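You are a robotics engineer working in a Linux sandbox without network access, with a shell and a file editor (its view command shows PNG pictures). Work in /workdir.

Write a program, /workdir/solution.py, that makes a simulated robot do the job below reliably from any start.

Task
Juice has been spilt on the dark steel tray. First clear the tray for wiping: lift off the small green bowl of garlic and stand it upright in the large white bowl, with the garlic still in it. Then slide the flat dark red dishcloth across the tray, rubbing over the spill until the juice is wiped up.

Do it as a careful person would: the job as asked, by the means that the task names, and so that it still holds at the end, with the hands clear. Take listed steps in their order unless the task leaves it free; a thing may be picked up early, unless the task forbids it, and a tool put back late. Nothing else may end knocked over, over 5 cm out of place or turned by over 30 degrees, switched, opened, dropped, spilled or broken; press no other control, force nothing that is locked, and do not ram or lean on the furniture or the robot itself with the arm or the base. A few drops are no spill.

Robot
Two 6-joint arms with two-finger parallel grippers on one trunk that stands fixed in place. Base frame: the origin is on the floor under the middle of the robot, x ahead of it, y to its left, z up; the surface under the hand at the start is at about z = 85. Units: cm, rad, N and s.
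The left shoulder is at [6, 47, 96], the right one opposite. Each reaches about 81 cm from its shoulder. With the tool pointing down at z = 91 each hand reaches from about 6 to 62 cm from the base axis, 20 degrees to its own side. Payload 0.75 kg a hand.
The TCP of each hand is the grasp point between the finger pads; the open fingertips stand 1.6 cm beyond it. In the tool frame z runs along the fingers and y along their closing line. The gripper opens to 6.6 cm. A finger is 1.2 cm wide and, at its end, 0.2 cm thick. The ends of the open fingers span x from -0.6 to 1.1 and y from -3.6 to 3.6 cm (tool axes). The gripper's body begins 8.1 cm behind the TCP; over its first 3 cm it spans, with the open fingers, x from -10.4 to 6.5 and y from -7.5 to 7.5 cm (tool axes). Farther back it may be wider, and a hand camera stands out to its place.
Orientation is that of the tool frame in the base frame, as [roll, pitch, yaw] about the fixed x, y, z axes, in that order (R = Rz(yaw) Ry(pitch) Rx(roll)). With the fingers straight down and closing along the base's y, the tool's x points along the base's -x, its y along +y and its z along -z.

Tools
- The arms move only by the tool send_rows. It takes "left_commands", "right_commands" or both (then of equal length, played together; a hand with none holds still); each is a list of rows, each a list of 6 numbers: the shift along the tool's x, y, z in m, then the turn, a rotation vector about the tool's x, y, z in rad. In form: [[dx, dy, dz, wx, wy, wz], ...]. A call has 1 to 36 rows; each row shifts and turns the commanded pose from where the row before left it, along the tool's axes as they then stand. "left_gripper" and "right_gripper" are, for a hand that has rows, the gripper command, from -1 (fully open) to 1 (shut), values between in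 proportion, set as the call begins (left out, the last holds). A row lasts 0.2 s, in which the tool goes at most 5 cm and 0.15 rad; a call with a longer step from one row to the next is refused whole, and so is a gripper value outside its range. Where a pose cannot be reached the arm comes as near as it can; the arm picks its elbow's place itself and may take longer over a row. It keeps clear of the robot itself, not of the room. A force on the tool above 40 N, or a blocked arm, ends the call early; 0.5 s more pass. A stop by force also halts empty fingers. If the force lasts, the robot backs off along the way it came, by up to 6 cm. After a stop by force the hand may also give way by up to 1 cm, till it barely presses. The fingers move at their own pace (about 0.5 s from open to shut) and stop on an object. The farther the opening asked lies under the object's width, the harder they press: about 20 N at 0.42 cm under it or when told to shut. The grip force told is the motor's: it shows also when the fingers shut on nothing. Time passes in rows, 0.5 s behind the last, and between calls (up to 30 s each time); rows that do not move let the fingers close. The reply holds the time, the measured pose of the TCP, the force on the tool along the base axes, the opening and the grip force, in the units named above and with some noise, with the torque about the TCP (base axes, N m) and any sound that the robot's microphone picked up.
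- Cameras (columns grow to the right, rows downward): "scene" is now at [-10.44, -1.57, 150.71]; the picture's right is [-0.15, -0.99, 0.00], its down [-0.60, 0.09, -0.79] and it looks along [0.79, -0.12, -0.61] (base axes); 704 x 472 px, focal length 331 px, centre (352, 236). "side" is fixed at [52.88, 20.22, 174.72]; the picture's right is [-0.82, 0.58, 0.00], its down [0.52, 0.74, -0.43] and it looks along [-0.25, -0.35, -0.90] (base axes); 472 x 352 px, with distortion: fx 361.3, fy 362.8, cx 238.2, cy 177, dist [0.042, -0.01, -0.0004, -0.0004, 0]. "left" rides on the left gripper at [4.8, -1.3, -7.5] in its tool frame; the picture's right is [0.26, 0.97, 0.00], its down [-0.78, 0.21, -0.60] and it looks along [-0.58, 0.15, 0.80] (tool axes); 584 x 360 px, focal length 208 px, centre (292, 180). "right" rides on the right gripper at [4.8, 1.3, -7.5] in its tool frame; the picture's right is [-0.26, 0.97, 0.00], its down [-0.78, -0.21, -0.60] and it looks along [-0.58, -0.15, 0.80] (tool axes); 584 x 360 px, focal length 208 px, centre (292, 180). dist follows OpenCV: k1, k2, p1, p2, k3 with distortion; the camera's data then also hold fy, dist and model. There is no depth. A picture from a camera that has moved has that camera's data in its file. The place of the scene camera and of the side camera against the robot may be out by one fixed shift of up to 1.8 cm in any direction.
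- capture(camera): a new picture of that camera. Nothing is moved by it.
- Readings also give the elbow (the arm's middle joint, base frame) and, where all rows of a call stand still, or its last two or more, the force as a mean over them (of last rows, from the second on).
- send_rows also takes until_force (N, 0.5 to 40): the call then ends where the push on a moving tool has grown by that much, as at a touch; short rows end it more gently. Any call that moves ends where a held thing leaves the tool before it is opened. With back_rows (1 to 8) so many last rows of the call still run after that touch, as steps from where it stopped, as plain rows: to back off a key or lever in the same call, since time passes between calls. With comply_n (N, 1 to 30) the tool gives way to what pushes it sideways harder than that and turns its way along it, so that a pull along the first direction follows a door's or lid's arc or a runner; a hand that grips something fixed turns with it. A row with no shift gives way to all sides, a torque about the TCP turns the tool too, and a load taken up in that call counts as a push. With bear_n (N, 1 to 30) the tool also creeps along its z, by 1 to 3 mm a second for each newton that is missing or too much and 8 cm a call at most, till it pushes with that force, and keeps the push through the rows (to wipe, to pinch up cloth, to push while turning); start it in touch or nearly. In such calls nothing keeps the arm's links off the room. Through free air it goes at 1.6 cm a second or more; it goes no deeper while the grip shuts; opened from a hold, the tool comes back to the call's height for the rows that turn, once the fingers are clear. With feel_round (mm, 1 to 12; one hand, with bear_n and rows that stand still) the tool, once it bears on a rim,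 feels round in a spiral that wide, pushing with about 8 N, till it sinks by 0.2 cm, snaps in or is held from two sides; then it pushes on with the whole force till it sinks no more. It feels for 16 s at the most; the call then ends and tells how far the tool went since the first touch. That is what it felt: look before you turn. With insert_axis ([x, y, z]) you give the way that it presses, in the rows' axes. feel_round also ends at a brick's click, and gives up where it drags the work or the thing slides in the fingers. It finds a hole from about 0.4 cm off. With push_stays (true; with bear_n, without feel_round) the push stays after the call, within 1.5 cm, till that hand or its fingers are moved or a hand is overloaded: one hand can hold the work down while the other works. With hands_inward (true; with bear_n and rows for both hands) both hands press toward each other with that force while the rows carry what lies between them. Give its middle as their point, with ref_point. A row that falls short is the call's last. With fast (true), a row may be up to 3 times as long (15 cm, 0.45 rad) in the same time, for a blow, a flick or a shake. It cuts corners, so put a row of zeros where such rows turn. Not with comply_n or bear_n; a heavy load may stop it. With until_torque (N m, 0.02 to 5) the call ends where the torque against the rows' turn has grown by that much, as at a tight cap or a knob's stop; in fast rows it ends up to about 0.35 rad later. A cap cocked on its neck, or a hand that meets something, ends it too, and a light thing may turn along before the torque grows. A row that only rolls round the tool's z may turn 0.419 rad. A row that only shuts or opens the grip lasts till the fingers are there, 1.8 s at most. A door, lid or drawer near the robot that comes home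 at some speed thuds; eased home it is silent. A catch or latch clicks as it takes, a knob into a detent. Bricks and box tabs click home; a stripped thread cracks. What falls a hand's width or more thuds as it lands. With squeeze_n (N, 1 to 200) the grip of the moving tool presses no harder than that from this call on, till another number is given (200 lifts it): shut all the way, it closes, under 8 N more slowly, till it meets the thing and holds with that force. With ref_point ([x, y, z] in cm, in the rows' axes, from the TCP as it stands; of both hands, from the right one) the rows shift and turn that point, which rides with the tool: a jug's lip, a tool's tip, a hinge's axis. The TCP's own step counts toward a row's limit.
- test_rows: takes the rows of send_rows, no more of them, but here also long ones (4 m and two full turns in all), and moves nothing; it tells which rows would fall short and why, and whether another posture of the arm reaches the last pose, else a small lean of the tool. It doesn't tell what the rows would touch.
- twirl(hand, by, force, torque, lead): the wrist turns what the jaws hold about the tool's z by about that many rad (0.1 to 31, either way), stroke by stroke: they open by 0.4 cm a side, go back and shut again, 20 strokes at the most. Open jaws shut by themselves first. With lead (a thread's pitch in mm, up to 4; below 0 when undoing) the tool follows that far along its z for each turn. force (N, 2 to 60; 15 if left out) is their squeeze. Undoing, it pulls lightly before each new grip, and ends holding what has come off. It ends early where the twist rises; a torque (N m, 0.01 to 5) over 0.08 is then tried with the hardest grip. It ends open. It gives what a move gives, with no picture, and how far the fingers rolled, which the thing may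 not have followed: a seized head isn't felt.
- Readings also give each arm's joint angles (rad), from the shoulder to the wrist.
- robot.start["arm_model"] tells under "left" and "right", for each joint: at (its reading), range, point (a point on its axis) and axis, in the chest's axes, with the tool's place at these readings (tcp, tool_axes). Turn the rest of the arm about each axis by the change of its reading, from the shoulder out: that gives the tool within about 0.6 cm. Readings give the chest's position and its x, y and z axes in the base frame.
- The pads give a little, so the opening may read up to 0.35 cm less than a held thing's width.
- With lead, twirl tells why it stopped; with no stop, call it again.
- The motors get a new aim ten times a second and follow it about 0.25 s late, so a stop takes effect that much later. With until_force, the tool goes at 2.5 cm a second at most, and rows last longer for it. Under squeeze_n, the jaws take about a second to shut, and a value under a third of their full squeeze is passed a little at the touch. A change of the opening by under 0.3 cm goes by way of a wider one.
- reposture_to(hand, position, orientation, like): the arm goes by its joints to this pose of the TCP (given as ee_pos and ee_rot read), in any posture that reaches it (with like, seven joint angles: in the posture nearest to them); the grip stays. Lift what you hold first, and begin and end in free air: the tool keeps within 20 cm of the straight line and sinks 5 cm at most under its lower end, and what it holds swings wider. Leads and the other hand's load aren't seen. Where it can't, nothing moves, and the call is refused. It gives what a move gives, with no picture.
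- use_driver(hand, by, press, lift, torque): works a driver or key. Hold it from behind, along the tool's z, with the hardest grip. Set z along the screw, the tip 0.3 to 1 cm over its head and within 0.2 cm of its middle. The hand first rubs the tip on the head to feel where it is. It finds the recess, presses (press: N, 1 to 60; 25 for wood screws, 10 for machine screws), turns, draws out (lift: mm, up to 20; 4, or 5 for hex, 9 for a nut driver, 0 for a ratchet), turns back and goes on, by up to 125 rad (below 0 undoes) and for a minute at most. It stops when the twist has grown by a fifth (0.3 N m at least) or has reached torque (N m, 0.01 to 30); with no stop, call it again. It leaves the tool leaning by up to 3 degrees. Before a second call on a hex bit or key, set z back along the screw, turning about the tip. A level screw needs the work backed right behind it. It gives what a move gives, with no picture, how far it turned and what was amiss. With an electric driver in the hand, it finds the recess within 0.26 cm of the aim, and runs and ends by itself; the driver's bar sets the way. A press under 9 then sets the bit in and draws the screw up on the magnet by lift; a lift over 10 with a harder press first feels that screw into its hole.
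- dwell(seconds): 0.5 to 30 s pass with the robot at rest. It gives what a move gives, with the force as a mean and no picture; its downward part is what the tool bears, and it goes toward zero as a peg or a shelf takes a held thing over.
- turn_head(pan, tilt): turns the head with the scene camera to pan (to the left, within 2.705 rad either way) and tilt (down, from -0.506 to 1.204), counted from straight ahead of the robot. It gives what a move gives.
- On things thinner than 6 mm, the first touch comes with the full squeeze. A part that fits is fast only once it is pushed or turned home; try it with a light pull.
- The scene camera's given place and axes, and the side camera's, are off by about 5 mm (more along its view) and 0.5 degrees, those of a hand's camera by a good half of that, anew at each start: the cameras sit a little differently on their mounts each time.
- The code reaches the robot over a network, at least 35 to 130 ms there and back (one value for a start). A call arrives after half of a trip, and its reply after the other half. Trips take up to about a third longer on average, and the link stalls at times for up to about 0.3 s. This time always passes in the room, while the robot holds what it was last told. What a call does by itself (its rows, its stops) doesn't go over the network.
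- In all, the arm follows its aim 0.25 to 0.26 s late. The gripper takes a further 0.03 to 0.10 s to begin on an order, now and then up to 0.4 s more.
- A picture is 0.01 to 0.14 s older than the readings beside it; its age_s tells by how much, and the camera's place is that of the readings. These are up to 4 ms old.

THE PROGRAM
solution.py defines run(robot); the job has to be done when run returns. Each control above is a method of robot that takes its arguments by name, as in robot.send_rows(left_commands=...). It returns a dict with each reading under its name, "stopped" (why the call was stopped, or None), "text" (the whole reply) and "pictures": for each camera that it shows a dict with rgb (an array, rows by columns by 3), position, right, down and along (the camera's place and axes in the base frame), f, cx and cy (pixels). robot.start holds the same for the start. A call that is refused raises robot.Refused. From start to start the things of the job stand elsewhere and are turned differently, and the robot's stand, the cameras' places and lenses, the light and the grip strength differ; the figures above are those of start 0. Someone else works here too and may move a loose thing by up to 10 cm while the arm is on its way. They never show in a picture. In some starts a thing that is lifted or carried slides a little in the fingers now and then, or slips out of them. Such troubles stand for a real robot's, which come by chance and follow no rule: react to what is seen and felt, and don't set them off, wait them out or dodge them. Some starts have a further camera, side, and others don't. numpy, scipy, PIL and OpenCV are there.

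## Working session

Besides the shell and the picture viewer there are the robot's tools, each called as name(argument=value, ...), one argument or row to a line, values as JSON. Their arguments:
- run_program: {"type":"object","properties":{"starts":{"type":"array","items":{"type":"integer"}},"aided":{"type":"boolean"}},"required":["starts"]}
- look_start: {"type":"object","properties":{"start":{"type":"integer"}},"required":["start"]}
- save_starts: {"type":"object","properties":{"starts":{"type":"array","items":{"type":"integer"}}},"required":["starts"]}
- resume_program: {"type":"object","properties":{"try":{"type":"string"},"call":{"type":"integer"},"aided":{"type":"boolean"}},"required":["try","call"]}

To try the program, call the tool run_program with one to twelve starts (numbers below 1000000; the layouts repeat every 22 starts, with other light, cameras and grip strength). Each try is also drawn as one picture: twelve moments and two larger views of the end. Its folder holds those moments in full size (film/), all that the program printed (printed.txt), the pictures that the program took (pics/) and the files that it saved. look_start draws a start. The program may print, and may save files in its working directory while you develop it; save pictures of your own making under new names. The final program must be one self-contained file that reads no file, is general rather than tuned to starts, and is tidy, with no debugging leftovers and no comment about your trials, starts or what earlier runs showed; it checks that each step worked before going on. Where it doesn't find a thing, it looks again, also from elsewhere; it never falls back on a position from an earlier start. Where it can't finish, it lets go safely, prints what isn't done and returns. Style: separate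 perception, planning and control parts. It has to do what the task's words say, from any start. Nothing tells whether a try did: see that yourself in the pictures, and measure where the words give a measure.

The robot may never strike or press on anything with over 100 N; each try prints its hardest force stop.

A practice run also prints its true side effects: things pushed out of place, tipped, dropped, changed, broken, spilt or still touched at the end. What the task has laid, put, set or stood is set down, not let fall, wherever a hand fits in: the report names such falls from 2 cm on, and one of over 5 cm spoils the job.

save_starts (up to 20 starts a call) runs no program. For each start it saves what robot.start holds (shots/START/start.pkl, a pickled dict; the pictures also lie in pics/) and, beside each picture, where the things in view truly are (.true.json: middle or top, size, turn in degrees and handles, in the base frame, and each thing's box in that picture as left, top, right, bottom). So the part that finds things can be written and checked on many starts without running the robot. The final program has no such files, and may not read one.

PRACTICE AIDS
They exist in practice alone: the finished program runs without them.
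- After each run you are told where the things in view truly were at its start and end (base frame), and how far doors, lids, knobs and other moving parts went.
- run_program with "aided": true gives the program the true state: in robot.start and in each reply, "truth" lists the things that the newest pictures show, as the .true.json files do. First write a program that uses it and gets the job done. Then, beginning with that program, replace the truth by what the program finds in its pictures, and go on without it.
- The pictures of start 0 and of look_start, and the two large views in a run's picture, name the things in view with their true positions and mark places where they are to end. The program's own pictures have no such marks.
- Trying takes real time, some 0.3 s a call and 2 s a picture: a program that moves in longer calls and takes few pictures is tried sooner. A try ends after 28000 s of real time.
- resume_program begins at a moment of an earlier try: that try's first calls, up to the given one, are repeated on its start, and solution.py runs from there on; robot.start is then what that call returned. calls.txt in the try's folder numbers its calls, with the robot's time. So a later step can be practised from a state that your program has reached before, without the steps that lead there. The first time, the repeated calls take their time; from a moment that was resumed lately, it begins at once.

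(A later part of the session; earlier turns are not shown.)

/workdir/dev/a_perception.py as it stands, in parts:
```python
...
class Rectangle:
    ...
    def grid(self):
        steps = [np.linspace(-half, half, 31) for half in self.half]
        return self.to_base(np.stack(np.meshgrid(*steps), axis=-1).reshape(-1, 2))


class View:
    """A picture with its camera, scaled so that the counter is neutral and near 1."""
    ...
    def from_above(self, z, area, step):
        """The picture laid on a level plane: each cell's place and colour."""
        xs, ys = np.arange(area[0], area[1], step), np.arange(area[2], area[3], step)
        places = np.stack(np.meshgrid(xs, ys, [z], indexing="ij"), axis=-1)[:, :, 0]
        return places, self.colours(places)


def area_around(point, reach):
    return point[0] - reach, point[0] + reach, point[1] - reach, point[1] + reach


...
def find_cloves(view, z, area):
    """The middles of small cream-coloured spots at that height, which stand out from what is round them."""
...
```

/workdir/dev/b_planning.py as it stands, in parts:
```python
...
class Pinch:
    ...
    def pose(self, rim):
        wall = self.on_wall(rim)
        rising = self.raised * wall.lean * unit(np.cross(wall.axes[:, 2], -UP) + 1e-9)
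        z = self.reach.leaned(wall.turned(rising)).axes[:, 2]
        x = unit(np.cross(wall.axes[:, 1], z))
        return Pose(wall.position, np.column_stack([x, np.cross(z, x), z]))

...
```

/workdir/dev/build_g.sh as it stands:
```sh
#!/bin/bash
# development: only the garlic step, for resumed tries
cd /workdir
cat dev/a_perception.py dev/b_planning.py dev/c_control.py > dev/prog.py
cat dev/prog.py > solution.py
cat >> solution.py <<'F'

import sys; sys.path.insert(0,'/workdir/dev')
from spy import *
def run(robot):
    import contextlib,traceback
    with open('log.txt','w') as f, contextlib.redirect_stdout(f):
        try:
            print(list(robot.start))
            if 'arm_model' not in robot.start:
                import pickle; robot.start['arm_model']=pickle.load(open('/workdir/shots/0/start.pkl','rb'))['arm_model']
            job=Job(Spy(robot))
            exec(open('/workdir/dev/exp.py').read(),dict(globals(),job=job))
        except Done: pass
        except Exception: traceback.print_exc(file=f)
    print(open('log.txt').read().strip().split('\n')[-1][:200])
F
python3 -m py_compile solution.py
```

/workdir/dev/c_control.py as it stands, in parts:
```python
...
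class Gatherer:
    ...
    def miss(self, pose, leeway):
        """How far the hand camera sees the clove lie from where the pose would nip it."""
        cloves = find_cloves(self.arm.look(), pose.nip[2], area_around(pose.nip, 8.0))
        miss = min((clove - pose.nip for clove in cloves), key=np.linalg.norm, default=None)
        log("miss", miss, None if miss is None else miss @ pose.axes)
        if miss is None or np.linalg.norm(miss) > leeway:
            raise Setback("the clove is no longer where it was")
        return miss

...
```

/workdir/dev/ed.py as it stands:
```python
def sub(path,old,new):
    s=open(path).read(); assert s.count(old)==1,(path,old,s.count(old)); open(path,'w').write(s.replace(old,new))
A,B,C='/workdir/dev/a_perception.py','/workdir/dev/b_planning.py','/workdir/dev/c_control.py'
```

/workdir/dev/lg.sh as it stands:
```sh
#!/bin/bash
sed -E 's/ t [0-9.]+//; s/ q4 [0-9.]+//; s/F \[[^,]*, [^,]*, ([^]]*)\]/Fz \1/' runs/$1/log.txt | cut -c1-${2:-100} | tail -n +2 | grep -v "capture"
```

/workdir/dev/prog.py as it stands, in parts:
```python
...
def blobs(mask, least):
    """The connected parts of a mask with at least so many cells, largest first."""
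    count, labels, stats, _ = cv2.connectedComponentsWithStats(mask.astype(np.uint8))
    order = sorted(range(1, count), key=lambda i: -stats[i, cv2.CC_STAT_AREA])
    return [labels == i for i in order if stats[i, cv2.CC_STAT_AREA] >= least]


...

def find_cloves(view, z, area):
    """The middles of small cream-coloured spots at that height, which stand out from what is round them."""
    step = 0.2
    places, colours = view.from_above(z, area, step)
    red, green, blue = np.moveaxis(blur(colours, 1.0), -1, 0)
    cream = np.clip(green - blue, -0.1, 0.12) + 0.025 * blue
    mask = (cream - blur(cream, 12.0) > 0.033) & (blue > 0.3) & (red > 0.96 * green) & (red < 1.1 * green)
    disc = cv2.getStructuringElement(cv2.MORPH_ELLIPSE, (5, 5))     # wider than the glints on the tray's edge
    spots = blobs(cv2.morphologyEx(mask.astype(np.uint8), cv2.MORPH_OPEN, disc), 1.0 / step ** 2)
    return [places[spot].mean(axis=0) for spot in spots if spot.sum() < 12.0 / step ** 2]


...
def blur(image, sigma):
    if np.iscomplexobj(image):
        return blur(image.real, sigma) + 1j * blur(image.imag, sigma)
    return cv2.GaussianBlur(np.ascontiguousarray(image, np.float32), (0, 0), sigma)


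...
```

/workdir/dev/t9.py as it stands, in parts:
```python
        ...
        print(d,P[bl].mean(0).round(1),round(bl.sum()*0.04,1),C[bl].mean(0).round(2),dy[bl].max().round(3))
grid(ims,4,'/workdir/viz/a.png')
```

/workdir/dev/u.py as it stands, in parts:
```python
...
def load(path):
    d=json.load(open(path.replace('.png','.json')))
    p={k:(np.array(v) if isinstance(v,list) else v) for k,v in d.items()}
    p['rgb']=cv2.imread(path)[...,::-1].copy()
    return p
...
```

```bash
cd /workdir; cat dev/spy.py; cat dev/u.py; dev/lg.sh 032_start5 140 | head -120
```

```text
"""development only: logs every call, with the truth where given; can let the bowl go in mid-carry to practise recovery"""
import numpy as np,sys,json,os
np.set_printoptions(precision=2,suppress=True,linewidth=200)
def log(*a): print(' *',*[(f'Rim{x.centre} n{x.normal} s{x.support:.2f}' if type(x).__name__=='Rim' else f'Rect{x.centre} {x.half*2} {np.degrees(x.yaw):.0f}' if type(x).__name__=='Rectangle' else (f'{x:.2f}' if isinstance(x,float) else x)) for x in a])
def DEBUG_SIDE(robot):
    if 'side' in robot.start['pictures']: robot.capture(camera='side')
WHITE=[(41.4,-28.7),(49.5,-24.6),(28.4,-28.3),(49.3,-30.3),(47.5,-29.7),(46.1,-29.6),(43.1,-26.7),(36.3,-25.3),(47.8,-28.1),(46.5,-26.5),(49.3,-19.9),(54.1,-26.6),(45.7,-22.1),(35,-21.8),(39.1,-24.7),(39.6,-22.4),(50.5,-27.2),(49.8,-23.2),(32.5,-26.6),(41.3,-27.1),(40.2,-21.8),(44,-27.2)]
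class Done(BaseException): pass
class Spy:
    def __init__(s,robot):
        s._r=robot;s.start=robot.start;s.Refused=robot.Refused;s.n=0;s.last={};s.prev=robot.start;s.drop=None;s.sighted=False
        s.cfg=json.load(open('/workdir/dev/drop.json')) if os.path.exists('/workdir/dev/drop.json') else {}
        for t in robot.start.get('truth',[]):
            if t['name']=='large white bowl':
                lay=int(np.argmin(np.linalg.norm(np.array(WHITE)-t['centre'][:2],axis=1)));s.drop=s.cfg.get(str(lay));print('layout',lay,'drop',s.drop)
    def __getattr__(s,name):
        f=getattr(s._r,name)
        def call(**kw):
            holding=s.prev['right_grip_force']>8 and s.prev['right_width']>0.12
            if name=='capture' and kw['camera']=='scene' and holding: s.sighted=True
            if name=='send_rows' and s.drop and s.sighted and holding and 'right_commands' in kw:
                rows=kw['right_commands'];k=max(1,int(round(s.drop*len(rows))));s.drop=None
                f(right_commands=rows[:k]);f(right_commands=[[0]*6]*2,right_gripper=0.62);r=f(right_commands=[[0]*6],right_gripper=1.0);s.n+=2
                r=dict(r,stopped='let go for practice')
                if s.cfg.get('only'):
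                    s._r.dwell(seconds=1.0);c=s._r.capture(camera='right');DEBUG_SIDE(s._r)
                    print('DROP from',r['right_ee_pos'],[(t['centre'],t.get('tilt')) for t in c['truth'] if t['name'] in('green bowl','large white bowl')]);raise Done()
            else: r=f(**kw)
            s.n+=1
            if 'right_width' in r: s.prev=r
            if name=='send_rows':
                for h in('left','right'):
                    if h+'_commands' in kw:
                        print(s.n,h[0],len(kw[h+'_commands']),'t',r['clock'],r[h+'_ee_pos'],'F',r[h+'_force'],'w',r[h+'_width'],r[h+'_grip_force'],'q4',r[h+'_joint angles'][3],(r['stopped'] or '')[:110],*[l for l in r['text'].split('\n') if 'sound' in l or 'heard' in l or 'thud' in l or 'out of reach' in l])
            elif name=='capture':
                out=[]
                for t in r.get('truth',[]):
                    k={'green bowl':'G','large white bowl':'W','dark red dishcloth':'C','dark steel tray':'T'}.get(t['name'])
                    if k:
                        v=(t['centre'],t.get('tilt'),t.get('yaw'))
                        if s.last.get(k)!=v: out.append(f'{k}{v[0]} tilt {v[1]} yaw {v[2]}');s.last[k]=v
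                print(s.n,'capture',kw['camera'],*out)
            return r
        return call
def DEBUG_LOOK(arm): arm.look()
def DEBUG_BOWL_ONLY(): return os.path.exists('/workdir/dev/drop.json')
import json,cv2,numpy as np,pickle,glob,os
def load(path):
    d=json.load(open(path.replace('.png','.json')))
    p={k:(np.array(v) if isinstance(v,list) else v) for k,v in d.items()}
    p['rgb']=cv2.imread(path)[...,::-1].copy()
    return p
def proj(p,X):
    d=np.asarray(X,float)-p['position']
    z=d@p['along']; x=d@p['right']/z; y=d@p['down']/z
    if 'dist' in p:
        k1,k2,p1,p2,k3=p['dist']; r2=x*x+y*y; k=1+k1*r2+k2*r2*r2+k3*r2**3
        x,y=x*k+2*p1*x*y+p2*(r2+2*x*x),y*k+p1*(r2+2*y*y)+2*p2*x*y
    return np.stack([p['cx']+p['f']*x,p['cy']+p.get('fy',p['f'])*y],-1)
def circ(c,r,n=48):
    a=np.linspace(0,2*np.pi,n,endpoint=False)
    return np.array(c)+r*np.stack([np.cos(a),np.sin(a),0*a],-1)
def dots(im,P,col=(255,0,255),s=1,r=1):
    for u,v in P:
        if np.isfinite(u) and abs(u)<5000 and abs(v)<5000: cv2.circle(im,(int(round((u+.5)*s-.5)),int(round((v+.5)*s-.5))),r,col,-1)
def grid(ims,cols,out):
    h=max(i.shape[0] for i in ims);w=max(i.shape[1] for i in ims)
    ims=[np.pad(i,((0,h-i.shape[0]),(0,w-i.shape[1]),(0,0))) for i in ims]
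    while len(ims)%cols: ims.append(ims[0]*0)
    cv2.imwrite(out,np.vstack([np.hstack(ims[i:i+cols]) for i in range(0,len(ims),cols)])[...,::-1])
def ortho(p,z,x0,x1,y0,y1,res=0.1):
    xs=np.arange(x1,x0,-res);ys=np.arange(y1,y0,-res)
    X,Y=np.meshgrid(xs,ys,indexing='ij')
    uv=proj(p,np.stack([X,Y,0*X+z],-1)).astype(np.float32)
    return cv2.remap(p['rgb'],uv[...,0],uv[...,1],cv2.INTER_LINEAR)
def gam(im,g=0.7): return (255*(im/255.)**g).astype(np.uint8)
def start(s):
    d=pickle.load(open(f'/workdir/shots/{s}/start.pkl','rb'));T={}
    for f in glob.glob(f'/workdir/shots/{s}/pics/*.true.json'):
        for t in json.load(open(f))['things']: T[t['name']]=t
    return d,T
STARTS=[s for s in sorted(int(x) for x in os.listdir('/workdir/shots')) if os.path.exists(f'/workdir/shots/{s}/start.pkl')]
1 r 8 [21.65, -39.76, 112.14] Fz -9.9 w 1.89 0.1 
SEEN [(53.6, -10.9), (46.7, -9.5)] [40.2  2.9] [48.8 14.5]
4 r 14 [41.6, -8.08, 94.82] Fz 6.4 w 3.8 0.2 
 * miss [ 0.9 -1.5 -0. ] [-1.08 -1.22  0.62]
6 r 5 [44.84, -10.45, 90.57] Fz 5.5 w 3.8 0.0 
 * miss [ 0.01 -0.09 -0.  ] [-0.03 -0.08  0.02]
8 r 3 [46.03, -10.77, 88.29] Fz 5.7 w 3.8 0.0 
9 r 14 [46.7, -10.98, 86.91] Fz 8.2 w 3.76 0.0 
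 * miss [ 6.83 -1.48  0.  ] [-6.06  0.25  3.47]
FAILED [46.7 -9.5 85.8] 30 the clove is no longer where it was
11 r 6 [42.57, -10.3, 91.96] Fz -9.2 w 3.8 0.1 
12 r 7 [40.82, -9.39, 99.75] Fz -9.0 w 3.8 0.0 
13 r 13 [21.45, -39.27, 114.8] Fz 8.5 w 3.8 0.0 
SEEN [(53.6, -11.0), (46.6, -9.5)] [40.2  2.8] [48.8 14.5]
15 r 14 [41.57, -7.52, 96.92] Fz 7.0 w 3.8 0.0 
 * miss [ 1.01 -1.49 -0.  ] [-1.17 -1.19  0.68]
17 r 7 [44.89, -10.46, 90.52] Fz 6.6 w 3.8 0.0 
 * miss [-0.03 -0.12  0.  ] [ 0.   -0.12 -0.  ]
19 r 2 [45.97, -10.82, 88.39] Fz 5.6 w 3.8 0.3 
20 r 14 [46.64, -11.01, 86.93] Fz 8.0 w 3.76 0.1 
 * miss [ 0.8 -0.1  0. ] [-0.7   0.1   0.39]
22 r 3 [46.95, -10.85, 86.94] Fz 4.9 w 3.78 0.0 
 * miss [ 6.72 -1.64 -0.  ] [-6.02  0.07  3.41]
FAILED [46.6 -9.5 85.8] 30 the clove is no longer where it was
24 r 6 [43.2, -10.25, 92.11] Fz -8.5 w 3.8 0.1 
25 r 7 [41.45, -9.36, 99.79] Fz -10.0 w 3.8 0.1 
26 r 13 [21.41, -39.34, 114.9] Fz 9.5 w 3.8 0.2 
SEEN [(53.6, -10.9), (46.7, -9.5)] [40.2  2.8] [48.8 14.5]
28 r 14 [41.62, -7.9, 96.89] Fz 6.3 w 3.8 0.0 
 * miss [ 0.91 -1.49 -0.  ] [-1.09 -1.21  0.63]
30 r 7 [44.86, -10.13, 90.66] Fz 6.8 w 3.8 0.0 
 * miss [ 0.09 -0.11 -0.  ] [-0.1  -0.09  0.06]
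32 r 3 [46.24, -10.76, 88.36] Fz 6.5 w 3.8 0.1 
33 r 14 [46.92, -11.01, 86.92] Fz 8.5 w 3.78 0.0 
 * miss [ 6.71 -1.47  0.  ] [-5.95  0.25  3.41]
FAILED [46.7 -9.5 85.8] 30 the clove is no longer where it was
35 r 6 [42.75, -10.3, 91.96] Fz -9.3 w 3.8 0.2 
36 r 7 [41.04, -9.41, 99.74] Fz -9.3 w 3.8 0.1 
37 r 13 [21.63, -39.21, 114.87] Fz 7.8 w 3.8 0.0 
SEEN [(53.6, -10.9), (46.6, -9.5)] [40.2  2.8] [48.8 14.5]
39 r 14 [43.13, -8.01, 97.54] Fz 7.8 w 3.8 0.1 
 * miss [ 1.04 -1.46 -0.  ] [-1.29 -1.16  0.47]
41 r 7 [45.86, -10.56, 91.14] Fz 6.9 w 3.8 0.1 
 * miss [ 0.1 -0.1 -0. ] [-0.11 -0.07  0.04]
43 r 3 [46.65, -10.89, 88.8] Fz 6.4 w 3.8 0.1 
44 r 14 [47.27, -11.1, 87.07] Fz 6.0 w 3.8 0.2 
 * miss [ 6.7  -1.44  0.  ] [-6.45  0.28  2.31]
FAILED [46.6 -9.5 85.8] 20 the clove is no longer where it was
46 r 6 [44.33, -10.63, 92.82] Fz -9.8 w 3.8 0.1 
47 r 6 [43.23, -10.07, 99.91] Fz -9.1 w 3.8 0.0 
48 r 13 [21.42, -39.41, 115.09] Fz 9.5 w 3.8 0.0 
SEEN [(53.6, -10.9), (46.6, -9.5)] [40.2  2.8] [48.8 14.5]
50 r 14 [42.99, -8.39, 97.79] Fz 6.8 w 3.8 0.2 
 * miss [ 1.11 -1.49 -0.  ] [-1.36 -1.16  0.49]
52 r 7 [45.84, -10.39, 91.06] Fz 7.8 w 3.8 0.1 
 * miss [ 0.03 -0.08 -0.  ] [-0.05 -0.07  0.02]
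54 r 3 [46.67, -10.74, 88.67] Fz 6.9 w 3.8 0.0 
55 r 14 [47.24, -10.93, 86.94] Fz 6.2 w 3.8 0.0 
 * miss [ 6.95 -1.72  0.  ] [-6.75  0.08  2.4 ]
FAILED [46.6 -9.5 85.8] 20 the clove is no longer where it was
57 r 6 [44.27, -10.66, 92.71] Fz -8.8 w 3.8 0.2 
58 r 7 [43.34, -9.93, 99.81] Fz -9.3 w 3.8 0.0 
59 r 13 [21.65, -39.32, 114.81] Fz 9.5 w 3.8 0.0 
SEEN [(53.6, -10.9), (46.7, -9.5)] [40.2  2.8] [48.8 14.5]
NOPOSE Pose(position=array([46.13, -9.39, 87.3 ]), axes=array([[-0.91,  0.25,  0.33],
       [ 0.24,  0.97, -0.09],
       [-0.34, -0.  , -0.94]])) None
SEEN [(53.7, -10.9), (46.6, -9.5)] [40.2  2.8] [48.8 14.5]
62 r 14 [43.0, -8.03, 97.76] Fz 7.4 w 3.8 0.1 
 * miss [ 1.04 -1.46  0.  ] [-1.29 -1.16  0.47]
64 r 7 [45.88, -10.53, 91.05] Fz 6.3 w 3.8 0.1 
 * miss [ 0.1 -0.1 -0. ] [-0.11 -0.07  0.04]
66 r 3 [46.7, -10.73, 88.74] Fz 6.1 w 3.8 0.1 
67 r 14 [47.28, -11.0, 86.95] Fz 6.3 w 3.8 0.1 
 * miss [ 6.9  -1.64  0.  ] [-6.68  0.14  2.38]
FAILED [46.6 -9.5 85.8] 20 the clove is no longer where it was
69 r 6 [44.47, -10.67, 92.75] Fz -9.5 w 3.8 0.0 
70 r 7 [43.43, -10.05, 99.77] Fz -9.5 w 3.8 0.0 
71 r 13 [21.36, -39.03, 114.87] Fz 9.6 w 3.8 0.1 
SEEN [(53.6, -10.9), (46.7, -9.5)] [40.2  2.8] [48.8 14.5]
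73 r 14 [41.49, -7.68, 97.18] Fz 6.7 w 3.8 0.0 
 * miss [ 0.94 -1.47 -0.  ] [-1.11 -1.18  0.64]
75 r 7 [44.96, -10.29, 90.51] Fz 6.1 w 3.8 0.0 
 * miss [ 0.  -0.1 -0. ] [-0.02 -0.1   0.01]
77 r 2 [46.04, -10.74, 88.34] Fz 5.8 w 3.8 0.1 
78 r 14 [46.72, -11.03, 86.93] Fz 8.5 w 3.76 0.1 
 * miss [ 6.83 -1.43 -0.  ] [-6.06  0.37  3.43]
FAILED [46.7 -9.5 85.8] 30 the clove is no longer where it was
80 r 6 [42.59, -10.28, 91.91] Fz -9.7 w 3.8 0.1 
81 r 7 [40.86, -9.43, 99.79] Fz -9.8 w 3.8 0.0 
82 r 13 [21.5, -39.04, 114.94] Fz 8.9 w 3.8 0.1 
 * strays [ 53.64 -10.95  85.8 ] [46.69 -9.51 85.8 ]
84 r 14 [41.56, -7.63, 97.08] Fz 6.8 w 3.8 0.0 
 * miss [ 0.91 -1.49 -0.  ] [-1.09 -1.21  0.63]
86 r 7 [44.75, -10.44, 90.53] Fz 6.6 w 3.8 0.0 
 * miss [ 0.09 -0.11 -0.  ] [-0.1  -0.09  0.06]
88 r 3 [46.0, -11.05, 88.18] Fz 3.3 w 3.8 0.2 
89 r 14 [46.77, -11.2, 86.93] Fz 7.8 w 3.76 0.0 
 * miss [ 6.84 -1.29 -0.  ] [-6.03  0.47  3.45]
Looking afresh: the clove is no longer where it was.
91 r 6 [42.84, -10.45, 91.85] Fz -8.3 w 3.8 0.1 
92 r 7 [40.98, -9.37, 99.83] Fz -8.9 w 3.8 0.0 
93 r 13 [21.48, -39.17, 114.84] Fz 9.0 w 3.8 0.1 
 * strays [ 53.63 -10.95  85.8 ] [46.7 -9.5 85.8]
95 r 14 [41.54, -7.74, 96.86] Fz 6.2 w 3.8 0.0 
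 * miss [ 0.91 -1.49 -0.  ] [-1.09 -1.21  0.63]
97 r 7 [44.92, -10.2, 90.73] Fz 6.9 w 3.8 0.0 
 * miss [ 0.09 -0.11 -0.  ] [-0.1  -0.09  0.06]
99 r 3 [46.24, -10.77, 88.51] Fz 6.8 w 3.8 0.1 
100 r 14 [46.93, -11.05, 86.92] Fz 6.2 w 3.78 0.1 
 * miss [ 6.79 -1.47  0.  ] [-6.03  0.27  3.43]
Looking afresh: the clove is no longer where it was.
102 r 6 [42.79, -10.17, 92.0] Fz -9.1 w 3.8 0.0 
103 r 7 [41.05, -9.48, 99.93] Fz -8.7 w 3.8 0.0 
104 r 13 [21.55, -39.3, 114.79] Fz 8.5 w 3.8 0.1 
 * strays [ 53.63 -10.91  85.8 ] [46.69 -9.51 85.8 ]
106 r 14 [41.54, -8.01, 96.76] Fz 6.4 w 3.8 0.1 
 * miss [ 0.91 -1.49 -0.  ] [-1.09 -1.21  0.63]
108 r 7 [44.97, -10.14, 90.76] Fz 6.0 w 3.8 0.0 
 * miss [ 0.1 -0.1 -0. ] [-0.11 -0.07  0.06]
```

```bash
cd /workdir; ls runs/032_start5/pics | head -30; cat runs/032_start5/pics/$(ls runs/032_start5/pics | grep right.json | sed -n 3p); ls dev
```

```text
083_right.json
083_right.png
086_scene.json
086_scene.png
088_right.json
088_right.png
091_right.json
091_right.png
094_right.json
094_right.png
100_scene.json
100_scene.png
102_right.json
102_right.png
105_right.json
105_right.png
108_right.json
108_right.png
111_right.json
111_right.png
116_scene.json
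116_scene.png
118_right.json
118_right.png
121_right.json
121_right.png
124_right.json
124_right.png
129_scene.json
129_scene.png
{"position": [37.6, -7.18, 94.58], "right": [0.4619, 0.8781, 0.1249], "down": [0.3117, -0.2926, 0.904], "along": [0.8304, -0.3786, -0.4088], "f": 207.9, "cx": 292.0, "cy": 180.0, "age_s": 0.029}__pycache__
a_perception.py
b_planning.py
build.sh
build_g.sh
c_control.py
ed.py
ends.py
exp.py
film.py
final_v1.py
final_v2.py
lg.sh
lib.py
mont.py
old1
old2
pics.py
prog.py
spy.py
summ.py
t1.py
t10.py
t11.py
t2.py
t3.py
t4.py
t5.py
t6.py
t7.py
t8.py
t9.py
u.py
v2
```

```bash
cd /workdir; cat dev/t11.py; cat > dev/t12.py <<'E'
import sys;sys.path.insert(0,'/workdir/dev')
from u import *
from a_perception import *
# hand pictures in which the fingertips are near the floor: ortho view around the nip
def tool(p,side):
    s=1 if side=='left' else -1
    C=np.array([[0.26*s,0.97,0],[-0.78,0.21*s,-0.60],[-0.58,0.15*s,0.80]]).T
    R=np.column_stack([p['right'],p['down'],p['along']])@np.linalg.inv(C)
    return p['position']-R@np.array([4.8,-1.3*s,-7.5]),R
def items(runs,zmax=91.5):
    for r in runs:
        for d in sorted(glob.glob(f'/workdir/runs/{r}*')):
            for side in('left','right'):
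                for f in sorted(glob.glob(f'{d}/pics/*_{side}.png')):
                    p=load(f);t,R=tool(p,side)
                    if t[2]<zmax: yield f,p,t,R
if __name__=='__main__':
    ims=[]
    L=list(items(sys.argv[2:],87.8))[::int(sys.argv[1])]
    for f,p,t,R in L:
        nip=t+R@(0.1,0,1.25)
        v=View(p);pl,col=v.from_above(nip[2],area_around(nip,4.),0.05)
        im=(np.clip(col[::-1,::-1],0,1)*255).astype(np.uint8).copy()
        for c in find_cloves(v,nip[2],area_around(nip,8.)):
            cv2.circle(im,(int(80-(c[1]-nip[1])/.05),int(80-(c[0]-nip[0])/.05)),3,(255,0,255),-1)
        cv2.putText(im,f.split('/')[-3][:3]+'/'+os.path.basename(f)[:3],(2,12),0,0.4,(0,255,255),1);ims.append(im)
    grid(ims,9,'/workdir/viz/a.png');print(len(ims))
E
python3 dev/t12.py 1 026 028 029 030 031 032
```

```text
import sys;sys.path.insert(0,'/workdir/dev')
from u import *
from a_perception import *
from multiprocessing import Pool
np.set_printoptions(precision=2,suppress=True,linewidth=200)
def cand(view,w):
    step=0.2
    places, colours = view.from_above(86.0, CLOVE_AREA, step)
    red, green, blue = np.moveaxis(blur(colours, 1.0), -1, 0)
    cream=np.clip(green-blue,-.1,.12); c=cream-blur(cream,12.); b=blue-blur(blue,12.)
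    sc=c+0.025*b
    mask=(sc>0.028)&(blue>0.3)&(red>0.99*green)&(red<1.1*green)
    out=[]
    for s in blobs(cv2.morphologyEx(mask.astype(np.uint8), cv2.MORPH_OPEN, np.ones((3, 3))),0.5/step**2):
        p=places[s].mean(0); ray=(p-view.origin)/(p[2]-view.origin[2])
        if any(gap_2d(p+(85+h-p[2])*ray,w.centre)<r+1 for h,r in WHITE_PROFILE): continue
        out.append(f'{p[:2]} a{s.sum()*.04:.1f} sc{sc[s].max():.3f} c{c[s].max():.3f} b{b[s].max():.2f} blue{blue[s].mean():.2f} rg{(red/green)[s].mean():.2f} e{np.ptp(places[s],axis=0)[:2]}')
    return out
def one(d):
    fs=sorted(glob.glob(d+'/pics/*_scene.png'))
    L=sorted(glob.glob(d+'/pics/*_right.png'))
    last=int(os.path.basename(L[-1])[:3]) if L else 0
    fs=[f for f in fs if int(os.path.basename(f)[:3])>last] or fs[-1:]
    out=[]
    for f in sorted(set(fs[:1]+fs[-1:])):
        v=View(load(f)); w=find_white_bowl(v)
        if w is not None: out+=[f.split('runs/')[1].replace('/pics','')[:-10]+' '+x for x in cand(v,w)]
    return out
ds=[d for d in sorted(glob.glob('/workdir/runs/0*')) if d.split('/')[-1][:3] in ('012','014','017','018','019','020','021','022','023','025','026')]
with Pool(4) as p:
    for o in p.map(one,ds):
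        for x in o: print(x)
85
```

View /workdir/viz/a.png

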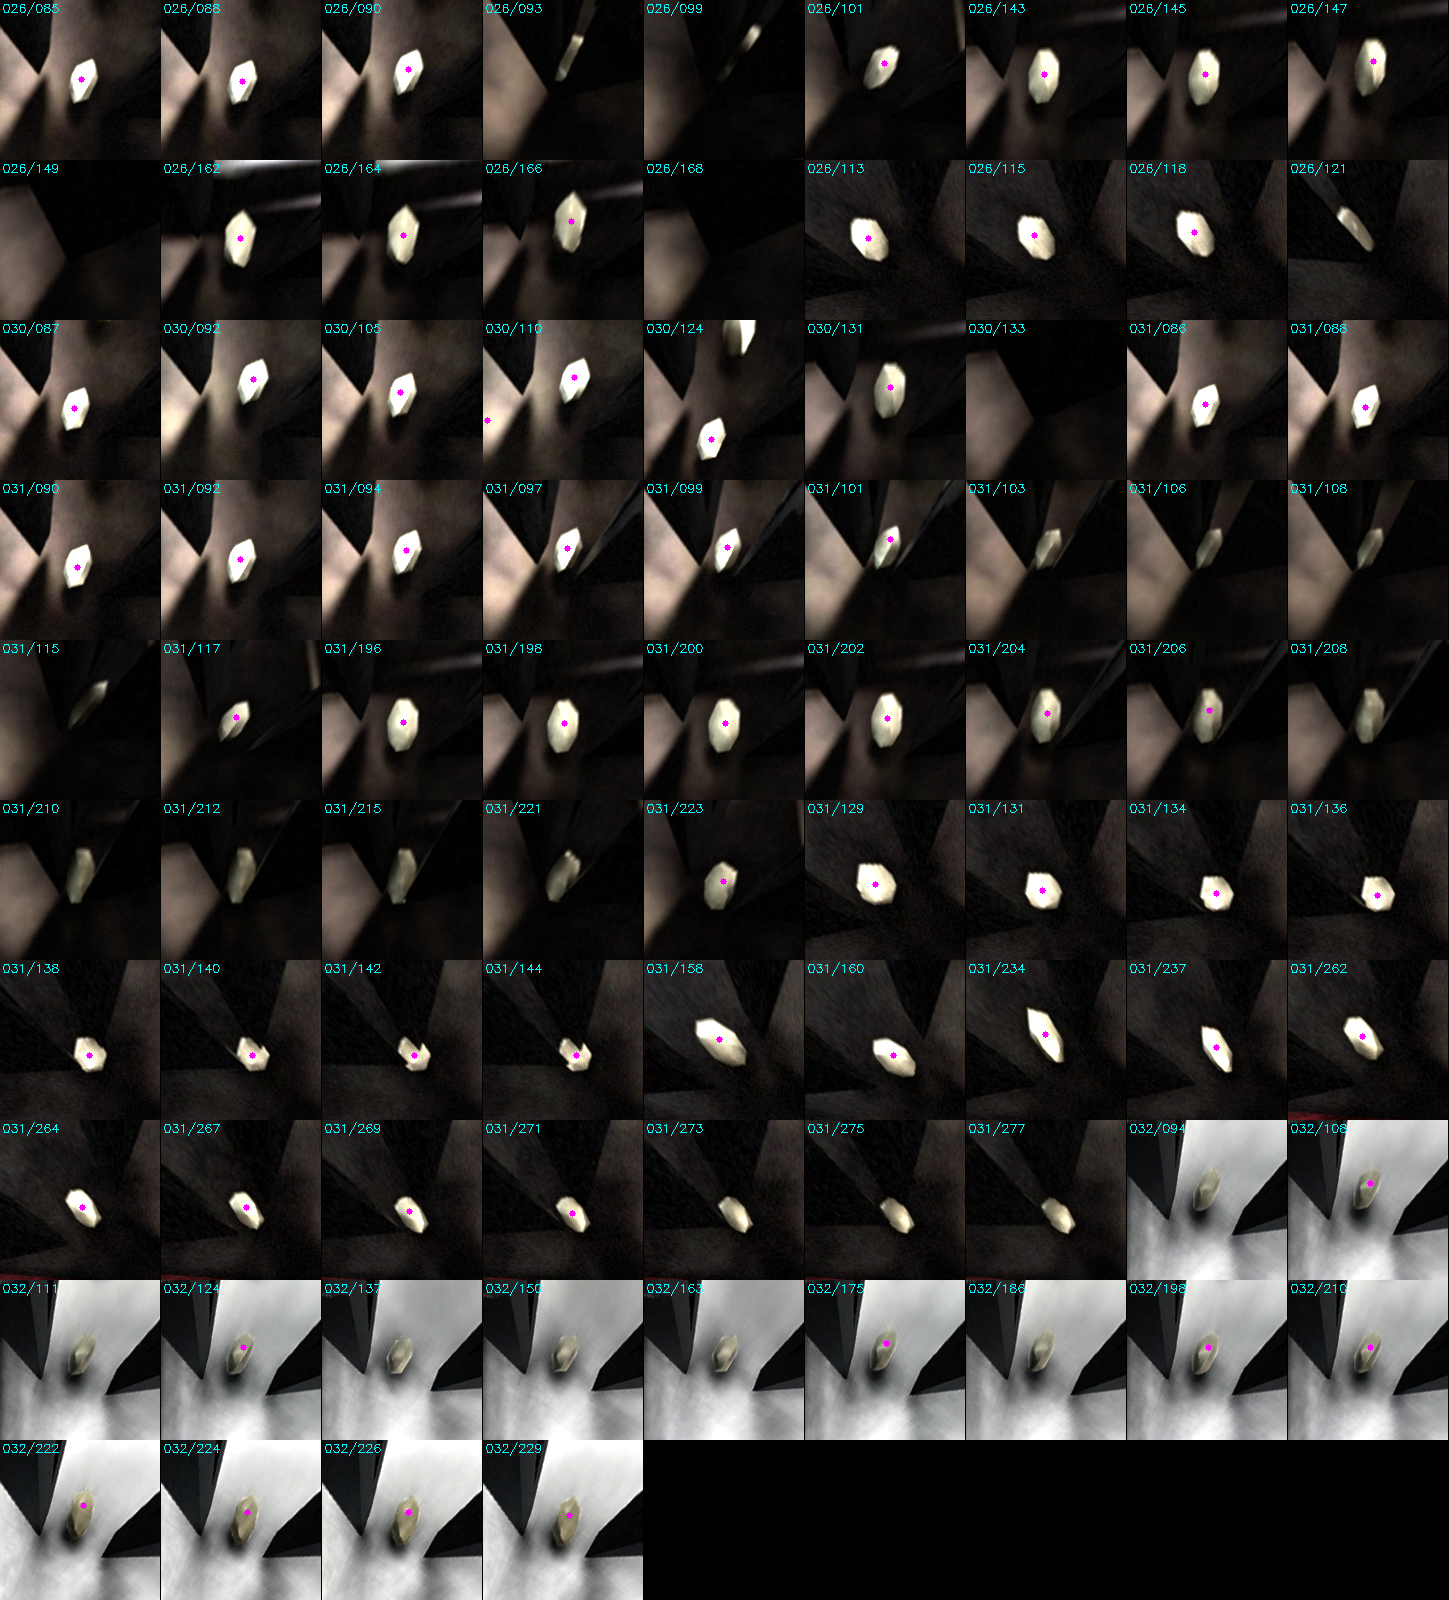

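```bash
cd /workdir; cat > dev/t13.py <<'E'
import sys;sys.path.insert(0,'/workdir/dev')
from t12 import *
def fc(view, z, area, step):
    places, colours = view.from_above(z, area, step)
    red, green, blue = np.moveaxis(blur(colours, 1.0), -1, 0)
    cream = np.clip((green - blue)/np.clip(green,0.4,1.0), -0.1, 0.12) + 0.025 * blue
    mask = (cream - blur(cream, 2.4/step) > 0.033) & (blue > 0.22) & (red > 0.96 * green) & (red < 1.1 * green)
    disc = cv2.getStructuringElement(cv2.MORPH_ELLIPSE, (5, 5))
    spots = blobs(cv2.morphologyEx(mask.astype(np.uint8), cv2.MORPH_OPEN, disc), 25)
    return [(places[spot].mean(axis=0),spot.sum()*step**2) for spot in spots if spot.sum() < 12.0 / step ** 2]
ims=[]
L=list(items(['026','030','031','032'],99))
print(len(L))
L=[x for x in L if '032_' in x[0] or x[2][2]>87.8][::2]
for f,p,t,R in L:
    nip=t+R@(0.1,0,1.25); nip=nip+R[:,2]*(85.8-nip[2])/R[2,2]
    v=View(p);pl,col=v.from_above(nip[2],area_around(nip,8.),0.1)
    im=(np.clip(col[::-1,::-1],0,1)*255).astype(np.uint8).copy()
    for c,a in fc(v,nip[2],area_around(nip,8.),0.1):
        q=(int(80-(c[1]-nip[1])/.1),int(80-(c[0]-nip[0])/.1))
        cv2.circle(im,q,2,(255,0,255),-1);cv2.putText(im,f'{a:.1f}',(q[0]+6,q[1]),0,0.35,(255,0,255),1)
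    cv2.putText(im,f.split('/')[-3][:3]+'/'+os.path.basename(f)[:3],(2,12),0,0.4,(0,255,255),1);ims.append(im)
grid(ims,9,'/workdir/viz/a.png');print(len(ims))
E
python3 dev/t13.py
```

```text
160
45
```

View /workdir/viz/a.png

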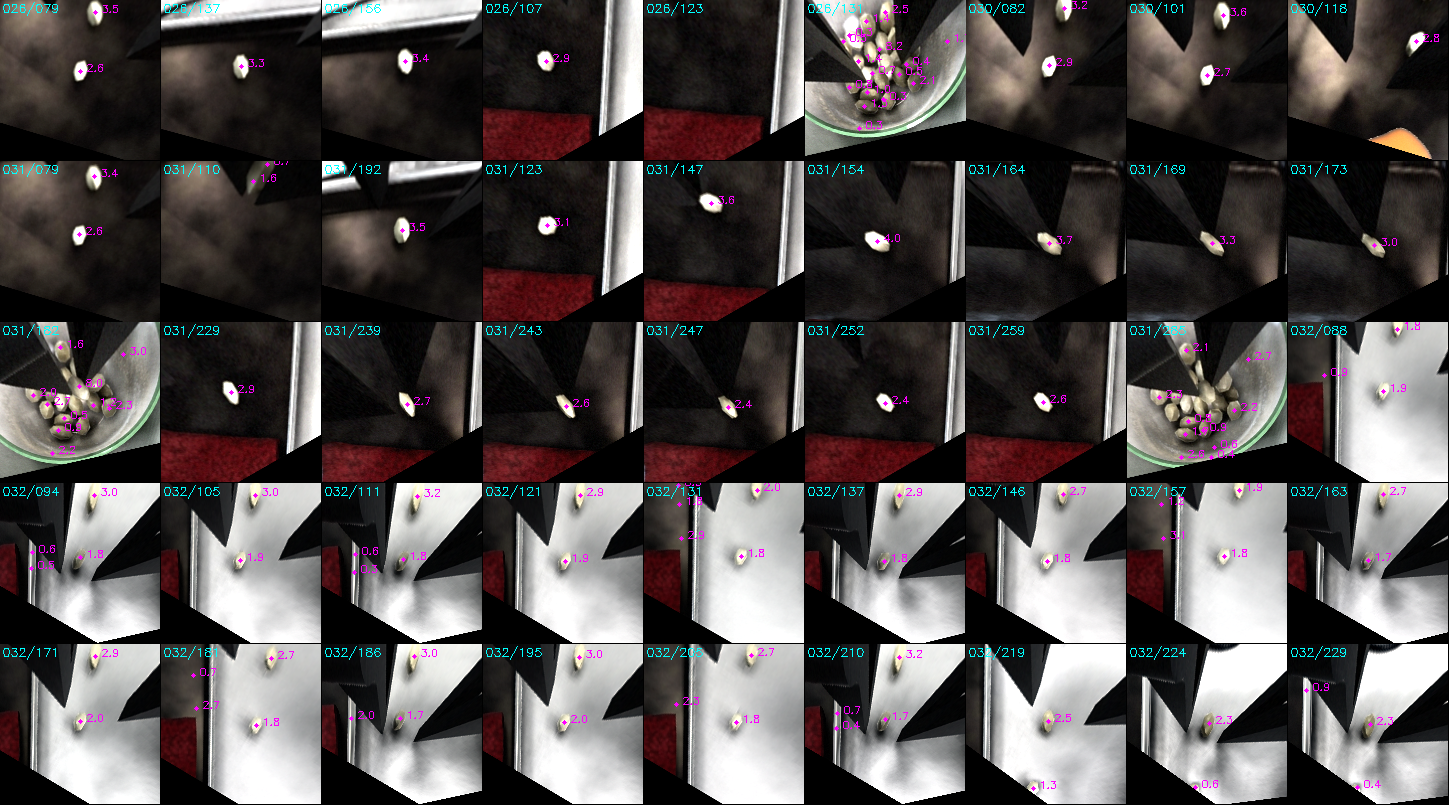

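```bash
cd /workdir; python3 - <<'E'
import sys;sys.path.insert(0,'dev')
from ed import *
sub(A,"    cream = np.clip(green - blue, -0.1, 0.12) + 0.025 * blue\n","    cream = np.clip((green - blue) / np.clip(green, 0.4, 1.0), -0.1, 0.12) + 0.025 * blue\n")
E
python3 dev/t10.py 012 014 017 018 019 020 021 022 023 025 026
python3 dev/t12.py 2 026 030 031 032
```

```text
012_start11/pics/040_scene.png [(67.7, 5.5)]
012_start11/pics/066_scene.png [(67.8, 5.8)]
012_start2/pics/072_scene.png [(59.8, 2.0)]
012_start5/pics/048_scene.png [(57.1, 0.3), (59.2, 0.0)]
012_start5/pics/072_scene.png [(58.1, 1.1)]
018_start8/pics/091_scene.png [(65.2, -1.4)]
019_start101/pics/045_scene.png [(60.1, -0.1)]
019_start103/pics/046_scene.png [(60.1, 1.1)]
019_start103/pics/097_scene.png [(58.8, -1.7)]
019_start105/pics/046_scene.png [(59.4, -1.4)]
019_start105/pics/094_scene.png [(59.2, -1.4), (60.8, 1.9)]
019_start109/pics/046_scene.png [(50.1, -1.8)]
019_start109/pics/095_scene.png [(51.3, -2.9), (54.8, 0.4)]
021_start131/pics/052_scene.png [(52.3, -2.8), (62.4, -6.0), (63.5, 7.6), (41.6, 23.2), (55.1, 12.1), (54.7, -2.6), (52.7, 22.2)]
021_start131/pics/105_scene.png [(53.5, -2.4), (48.9, -10.3), (62.3, -4.6), (49.7, 22.1), (41.5, 23.1), (58.2, 2.4), (63.0, -7.0), (63.6, 7.8), (62.3, 6.8), (55.9, 12.4)]
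023_start1012/pics/047_scene.png [(59.1, 1.2)]
023_start1012/pics/096_scene.png [(58.0, -0.1), (60.1, -0.3)]
023_start1014/pics/045_scene.png [(61.0, -2.6), (51.8, 1.7), (60.0, -0.5), (62.0, 1.0)]
023_start1014/pics/097_scene.png [(61.8, 0.7), (60.6, -2.7), (51.9, 1.7)]
023_start1016/pics/047_scene.png [(60.1, -2.1)]
023_start1016/pics/099_scene.png [(61.2, 0.5)]
023_start1019/pics/048_scene.png [(60.1, -1.8), (60.5, 1.0)]
023_start1019/pics/100_scene.png [(59.3, -1.9)]
023_start1021/pics/073_scene.png [(62.0, 13.9)]
023_start1021/pics/123_scene.png [(62.0, 13.9), (57.9, 14.8)]
023_start1023/pics/132_scene.png [(40.2, 1.8)]
025_start1021/pics/077_scene.png [(62.0, 13.9), (56.4, 15.7)]
025_start1021/pics/254_scene.png [(61.9, 13.9)]
026_start1021/pics/135_scene.png [(61.6, 13.5)]
026_start1021/pics/176_scene.png [(71.4, -7.2)]
63
43
```

View /workdir/viz/a.png

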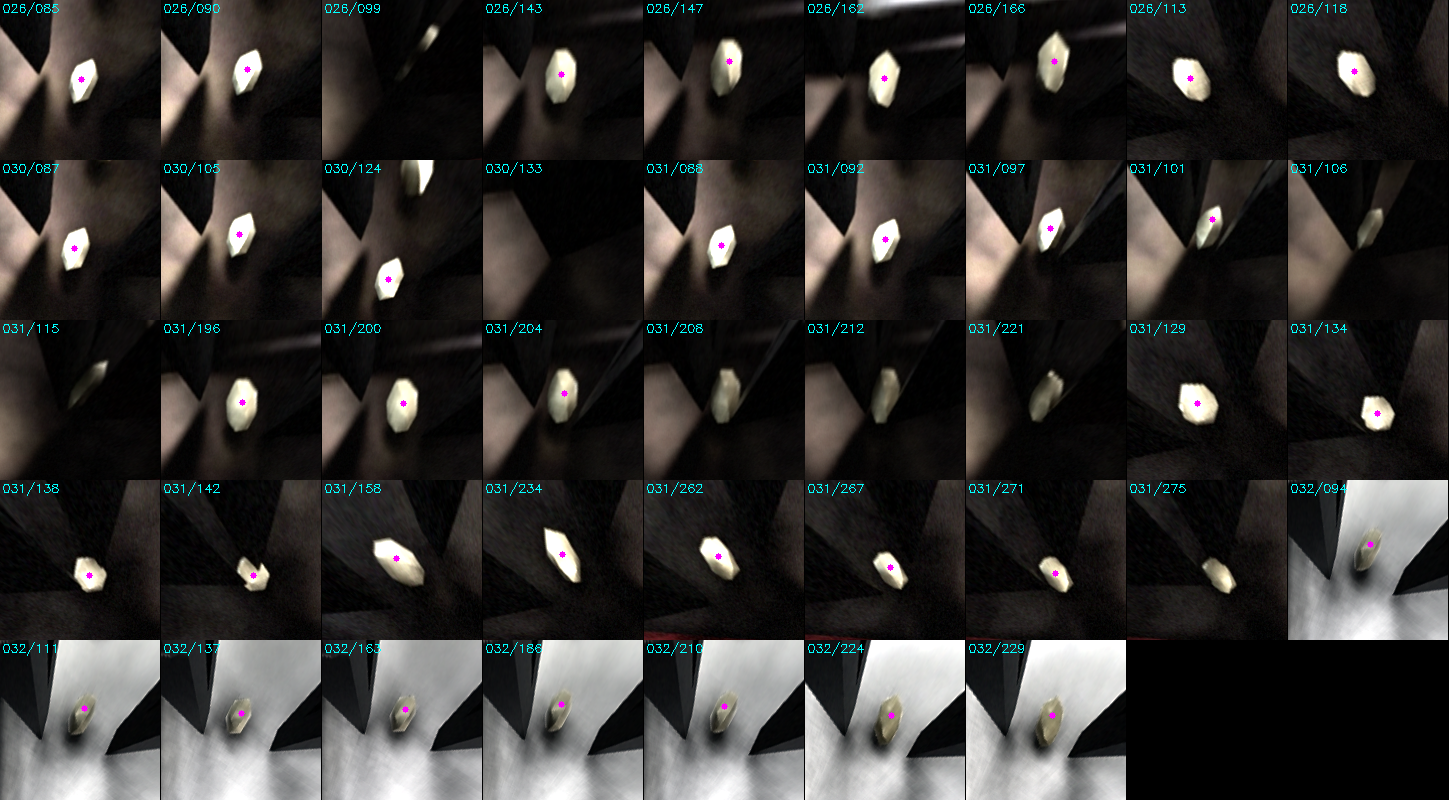

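```bash
cd /workdir; python3 - <<'E'
import sys;sys.path.insert(0,'dev')
from ed import *
sub(A,"np.clip(green, 0.4, 1.0)","np.clip(green, shade, 1.0)")
sub(A,'''def find_cloves(view, z, area):
    """The middles of small cream-coloured spots at that height, which stand out from what is round them."""
''','''def find_cloves(view, z, area, shade=1.0):
    """The middles of small cream-coloured spots at that height, in no less than that share of the light."""
''')
sub(C,"area_around(pose.nip, 8.0))","area_around(pose.nip, 8.0), shade=0.4)")
E
python3 dev/t10.py 012 014 017 018 019 020 021 022 023 025 026
```

```text
012_start11/pics/040_scene.png [(66.5, 8.7), (66.9, 6.3)]
012_start11/pics/066_scene.png [(66.6, 8.6), (66.8, 6.1)]
023_start1021/pics/073_scene.png [(62.1, 13.9), (56.5, 15.5)]
023_start1021/pics/123_scene.png [(62.1, 13.9), (58.2, 14.8)]
025_start1021/pics/077_scene.png [(62.1, 13.9), (56.5, 15.6)]
025_start1021/pics/254_scene.png [(61.9, 13.9), (56.7, 16.0)]
026_start1021/pics/135_scene.png [(61.6, 13.5)]
026_start1021/pics/176_scene.png [(71.5, -7.2)]
63
```

```bash
cd /workdir; cat > dev/t14.py <<'E'
import sys;sys.path.insert(0,'/workdir/dev')
from u import *
from a_perception import *
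ims=[]
for f,c in [('012_start11/pics/040_scene.png',(66.5,7.5)),('023_start1021/pics/073_scene.png',(60,14)),('025_start1021/pics/254_scene.png',(60,14)),('032_start5/pics/086_scene.png',(50,-10)),('026_start1021/pics/176_scene.png',(70,-7))]:
    v=View(load('/workdir/runs/'+f));pl,col=v.from_above(85.8,area_around(c,8.),0.05)
    ims.append((np.clip(col[::-1,::-1]/1.2,0,1)*255).astype(np.uint8))
    for x in find_cloves(v,85.8,area_around(c,12.)):
        pl,col=v.from_above(85.8,area_around(x,0.4),0.1);print(f,x.round(1),col.mean((0,1)).round(2))
grid(ims,5,'/workdir/viz/a.png')
E
python3 dev/t14.py
```

```text
012_start11/pics/040_scene.png [66.5  8.6 85.8] [1.02 0.98 0.86]
012_start11/pics/040_scene.png [66.9  6.2 85.8] [0.81 0.78 0.66]
023_start1021/pics/073_scene.png [62.1 13.9 85.8] [0.95 0.92 0.82]
023_start1021/pics/073_scene.png [56.5 15.5 85.8] [1.01 0.99 0.91]
025_start1021/pics/254_scene.png [61.9 13.9 85.8] [1.   0.98 0.87]
025_start1021/pics/254_scene.png [56.7 16.  85.8] [1.05 1.03 0.97]
032_start5/pics/086_scene.png [ 53.6 -10.9  85.8] [0.98 0.96 0.84]
032_start5/pics/086_scene.png [46.7 -9.5 85.8] [1.07 1.06 0.98]
026_start1021/pics/176_scene.png [71.8 -7.2 85.8] [0.85 0.83 0.75]
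```

View /workdir/viz/a.png

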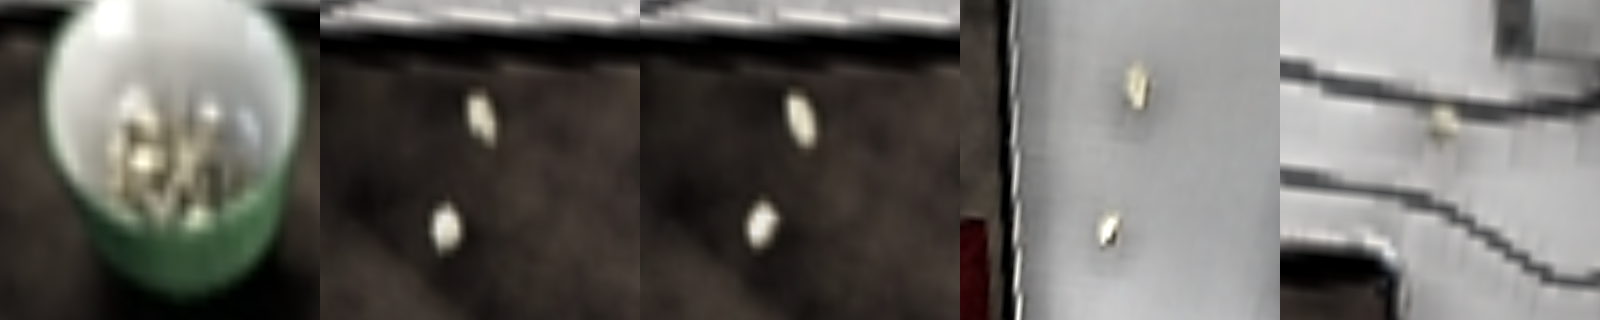

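```bash
cd /workdir; dev/build_g.sh; ls dev/drop.json 2>/dev/null
```

```text
(no output)
```

resume_program(
  try="017_start5",
  call=69,
)

```text
start 5: the program ran to its end; ended at 334 s after 188 calls; force stops 0; side effects: something was spilt; picture: runs/033_start5/film.png
truly, at the start (base frame, cm): green bowl middle [56.5, 5.1, 88.0], turned -90.0 degrees; mince bowl top [46.1, -29.6, 85.7], turned -73.0 degrees; dark red dishcloth middle [41.7, 1.8, 86.0], its own corners [[35.6, 8.2, 85.7], [35.5, -4.2, 85.7], [36.0, -4.5, 86.3], [35.9, 8.0, 86.3]], 52% lying open; crescent key middle [31.8, 72.4, 117.3], slid to -0.0 (shut 0.0, open 0.3); round middle key middle [33.1, 73.1, 117.3], slid to -0.0 (shut 0.0, open 0.3); pulse key middle [34.4, 73.8, 117.3], slid to -0.0 (shut 0.0, open 0.3); teal chopper motor middle [31.2, 72.1, 108.3], turned -152.0 degrees; teal chopper lid middle [33.1, 73.1, 99.2], turned -66.0 degrees; steel chopper bowl middle [33.1, 73.1, 91.6], turned -66.0 degrees; white chopper spindle middle [33.1, 73.1, 93.1], turned -90.0 degrees; large white bowl middle [46.1, -29.6, 89.3], turned -73.0 degrees; cooker less key middle [35.3, 42.8, 91.0], slid to -0.0 (shut 0.0, open 0.2); cooker more key middle [35.3, 39.7, 91.0], slid to -0.0 (shut 0.0, open 0.2); steel stock pot middle [55.5, 47.4, 100.5], turned -90.0 degrees; cooker power key middle [35.3, 36.4, 91.0], slid to -0.0 (shut 0.0, open 0.2); black induction cooker middle [50.7, 47.3, 88.0], turned -90.0 degrees
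truly, at the end (base frame, cm): green bowl middle [47.0, -28.5, 88.3], turned -91.0 degrees; mince bowl top [46.0, -29.7, 85.7], turned -71.0 degrees; dark red dishcloth middle [41.7, 1.8, 86.0], its own corners [[35.6, 8.2, 85.7], [35.5, -4.2, 85.7], [36.0, -4.5, 86.3], [35.9, 8.0, 86.3]], 52% lying open; cooker more key middle [35.3, 39.7, 91.0], slid to -0.0 (shut 0.0, open 0.2); cooker less key middle [35.3, 42.8, 91.0], slid to -0.0 (shut 0.0, open 0.2); cooker power key middle [35.3, 36.4, 91.0], slid to -0.0 (shut 0.0, open 0.2); brown bowl middle [29.5, -50.5, 87.6], turned -90.0 degrees; crescent key middle [31.8, 72.4, 117.3], slid to -0.0 (shut 0.0, open 0.3); teal chopper motor middle [31.2, 72.1, 108.3], turned -152.0 degrees; round middle key middle [33.1, 73.1, 117.3], slid to -0.0 (shut 0.0, open 0.3); pulse key middle [34.4, 73.8, 117.3], slid to -0.0 (shut 0.0, open 0.3); large white bowl middle [46.0, -29.7, 89.3], turned -71.0 degrees; teal chopper lid middle [33.1, 73.1, 99.2], turned -66.0 degrees; steel stock pot middle [55.5, 47.4, 100.5], turned -90.0 degrees; black induction cooker middle [50.7, 47.3, 88.0], turned -90.0 degrees; soup spoon middle [36.0, -62.0, 85.9], turned -2.0 degrees
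truly, parts that move: crescent key slides from 0 (shut) to 3 (open) mm: -0 at the start, -0 to -0 on the way, -0 at the end; round middle key slides from 0 (shut) to 3 (open) mm: -0 at the start, -0 to -0 on the way, -0 at the end; pulse key slides from 0 (shut) to 3 (open) mm: -0 at the start, -0 to -0 on the way, -0 at the end; cooker less key slides from 0 (shut) to 2 (open) mm: -0 at the start, -0 to -0 on the way, -0 at the end; cooker more key slides from 0 (shut) to 2 (open) mm: -0 at the start, -0 to -0 on the way, -0 at the end; cooker power key slides from 0 (shut) to 2 (open) mm: -0 at the start, -0 to -0 on the way, -0 at the end; top right drawer unit drawer slides from 0 (shut) to 495 (open) mm: 0 at the start, 0 to 0 on the way, 0 at the end
left []
```

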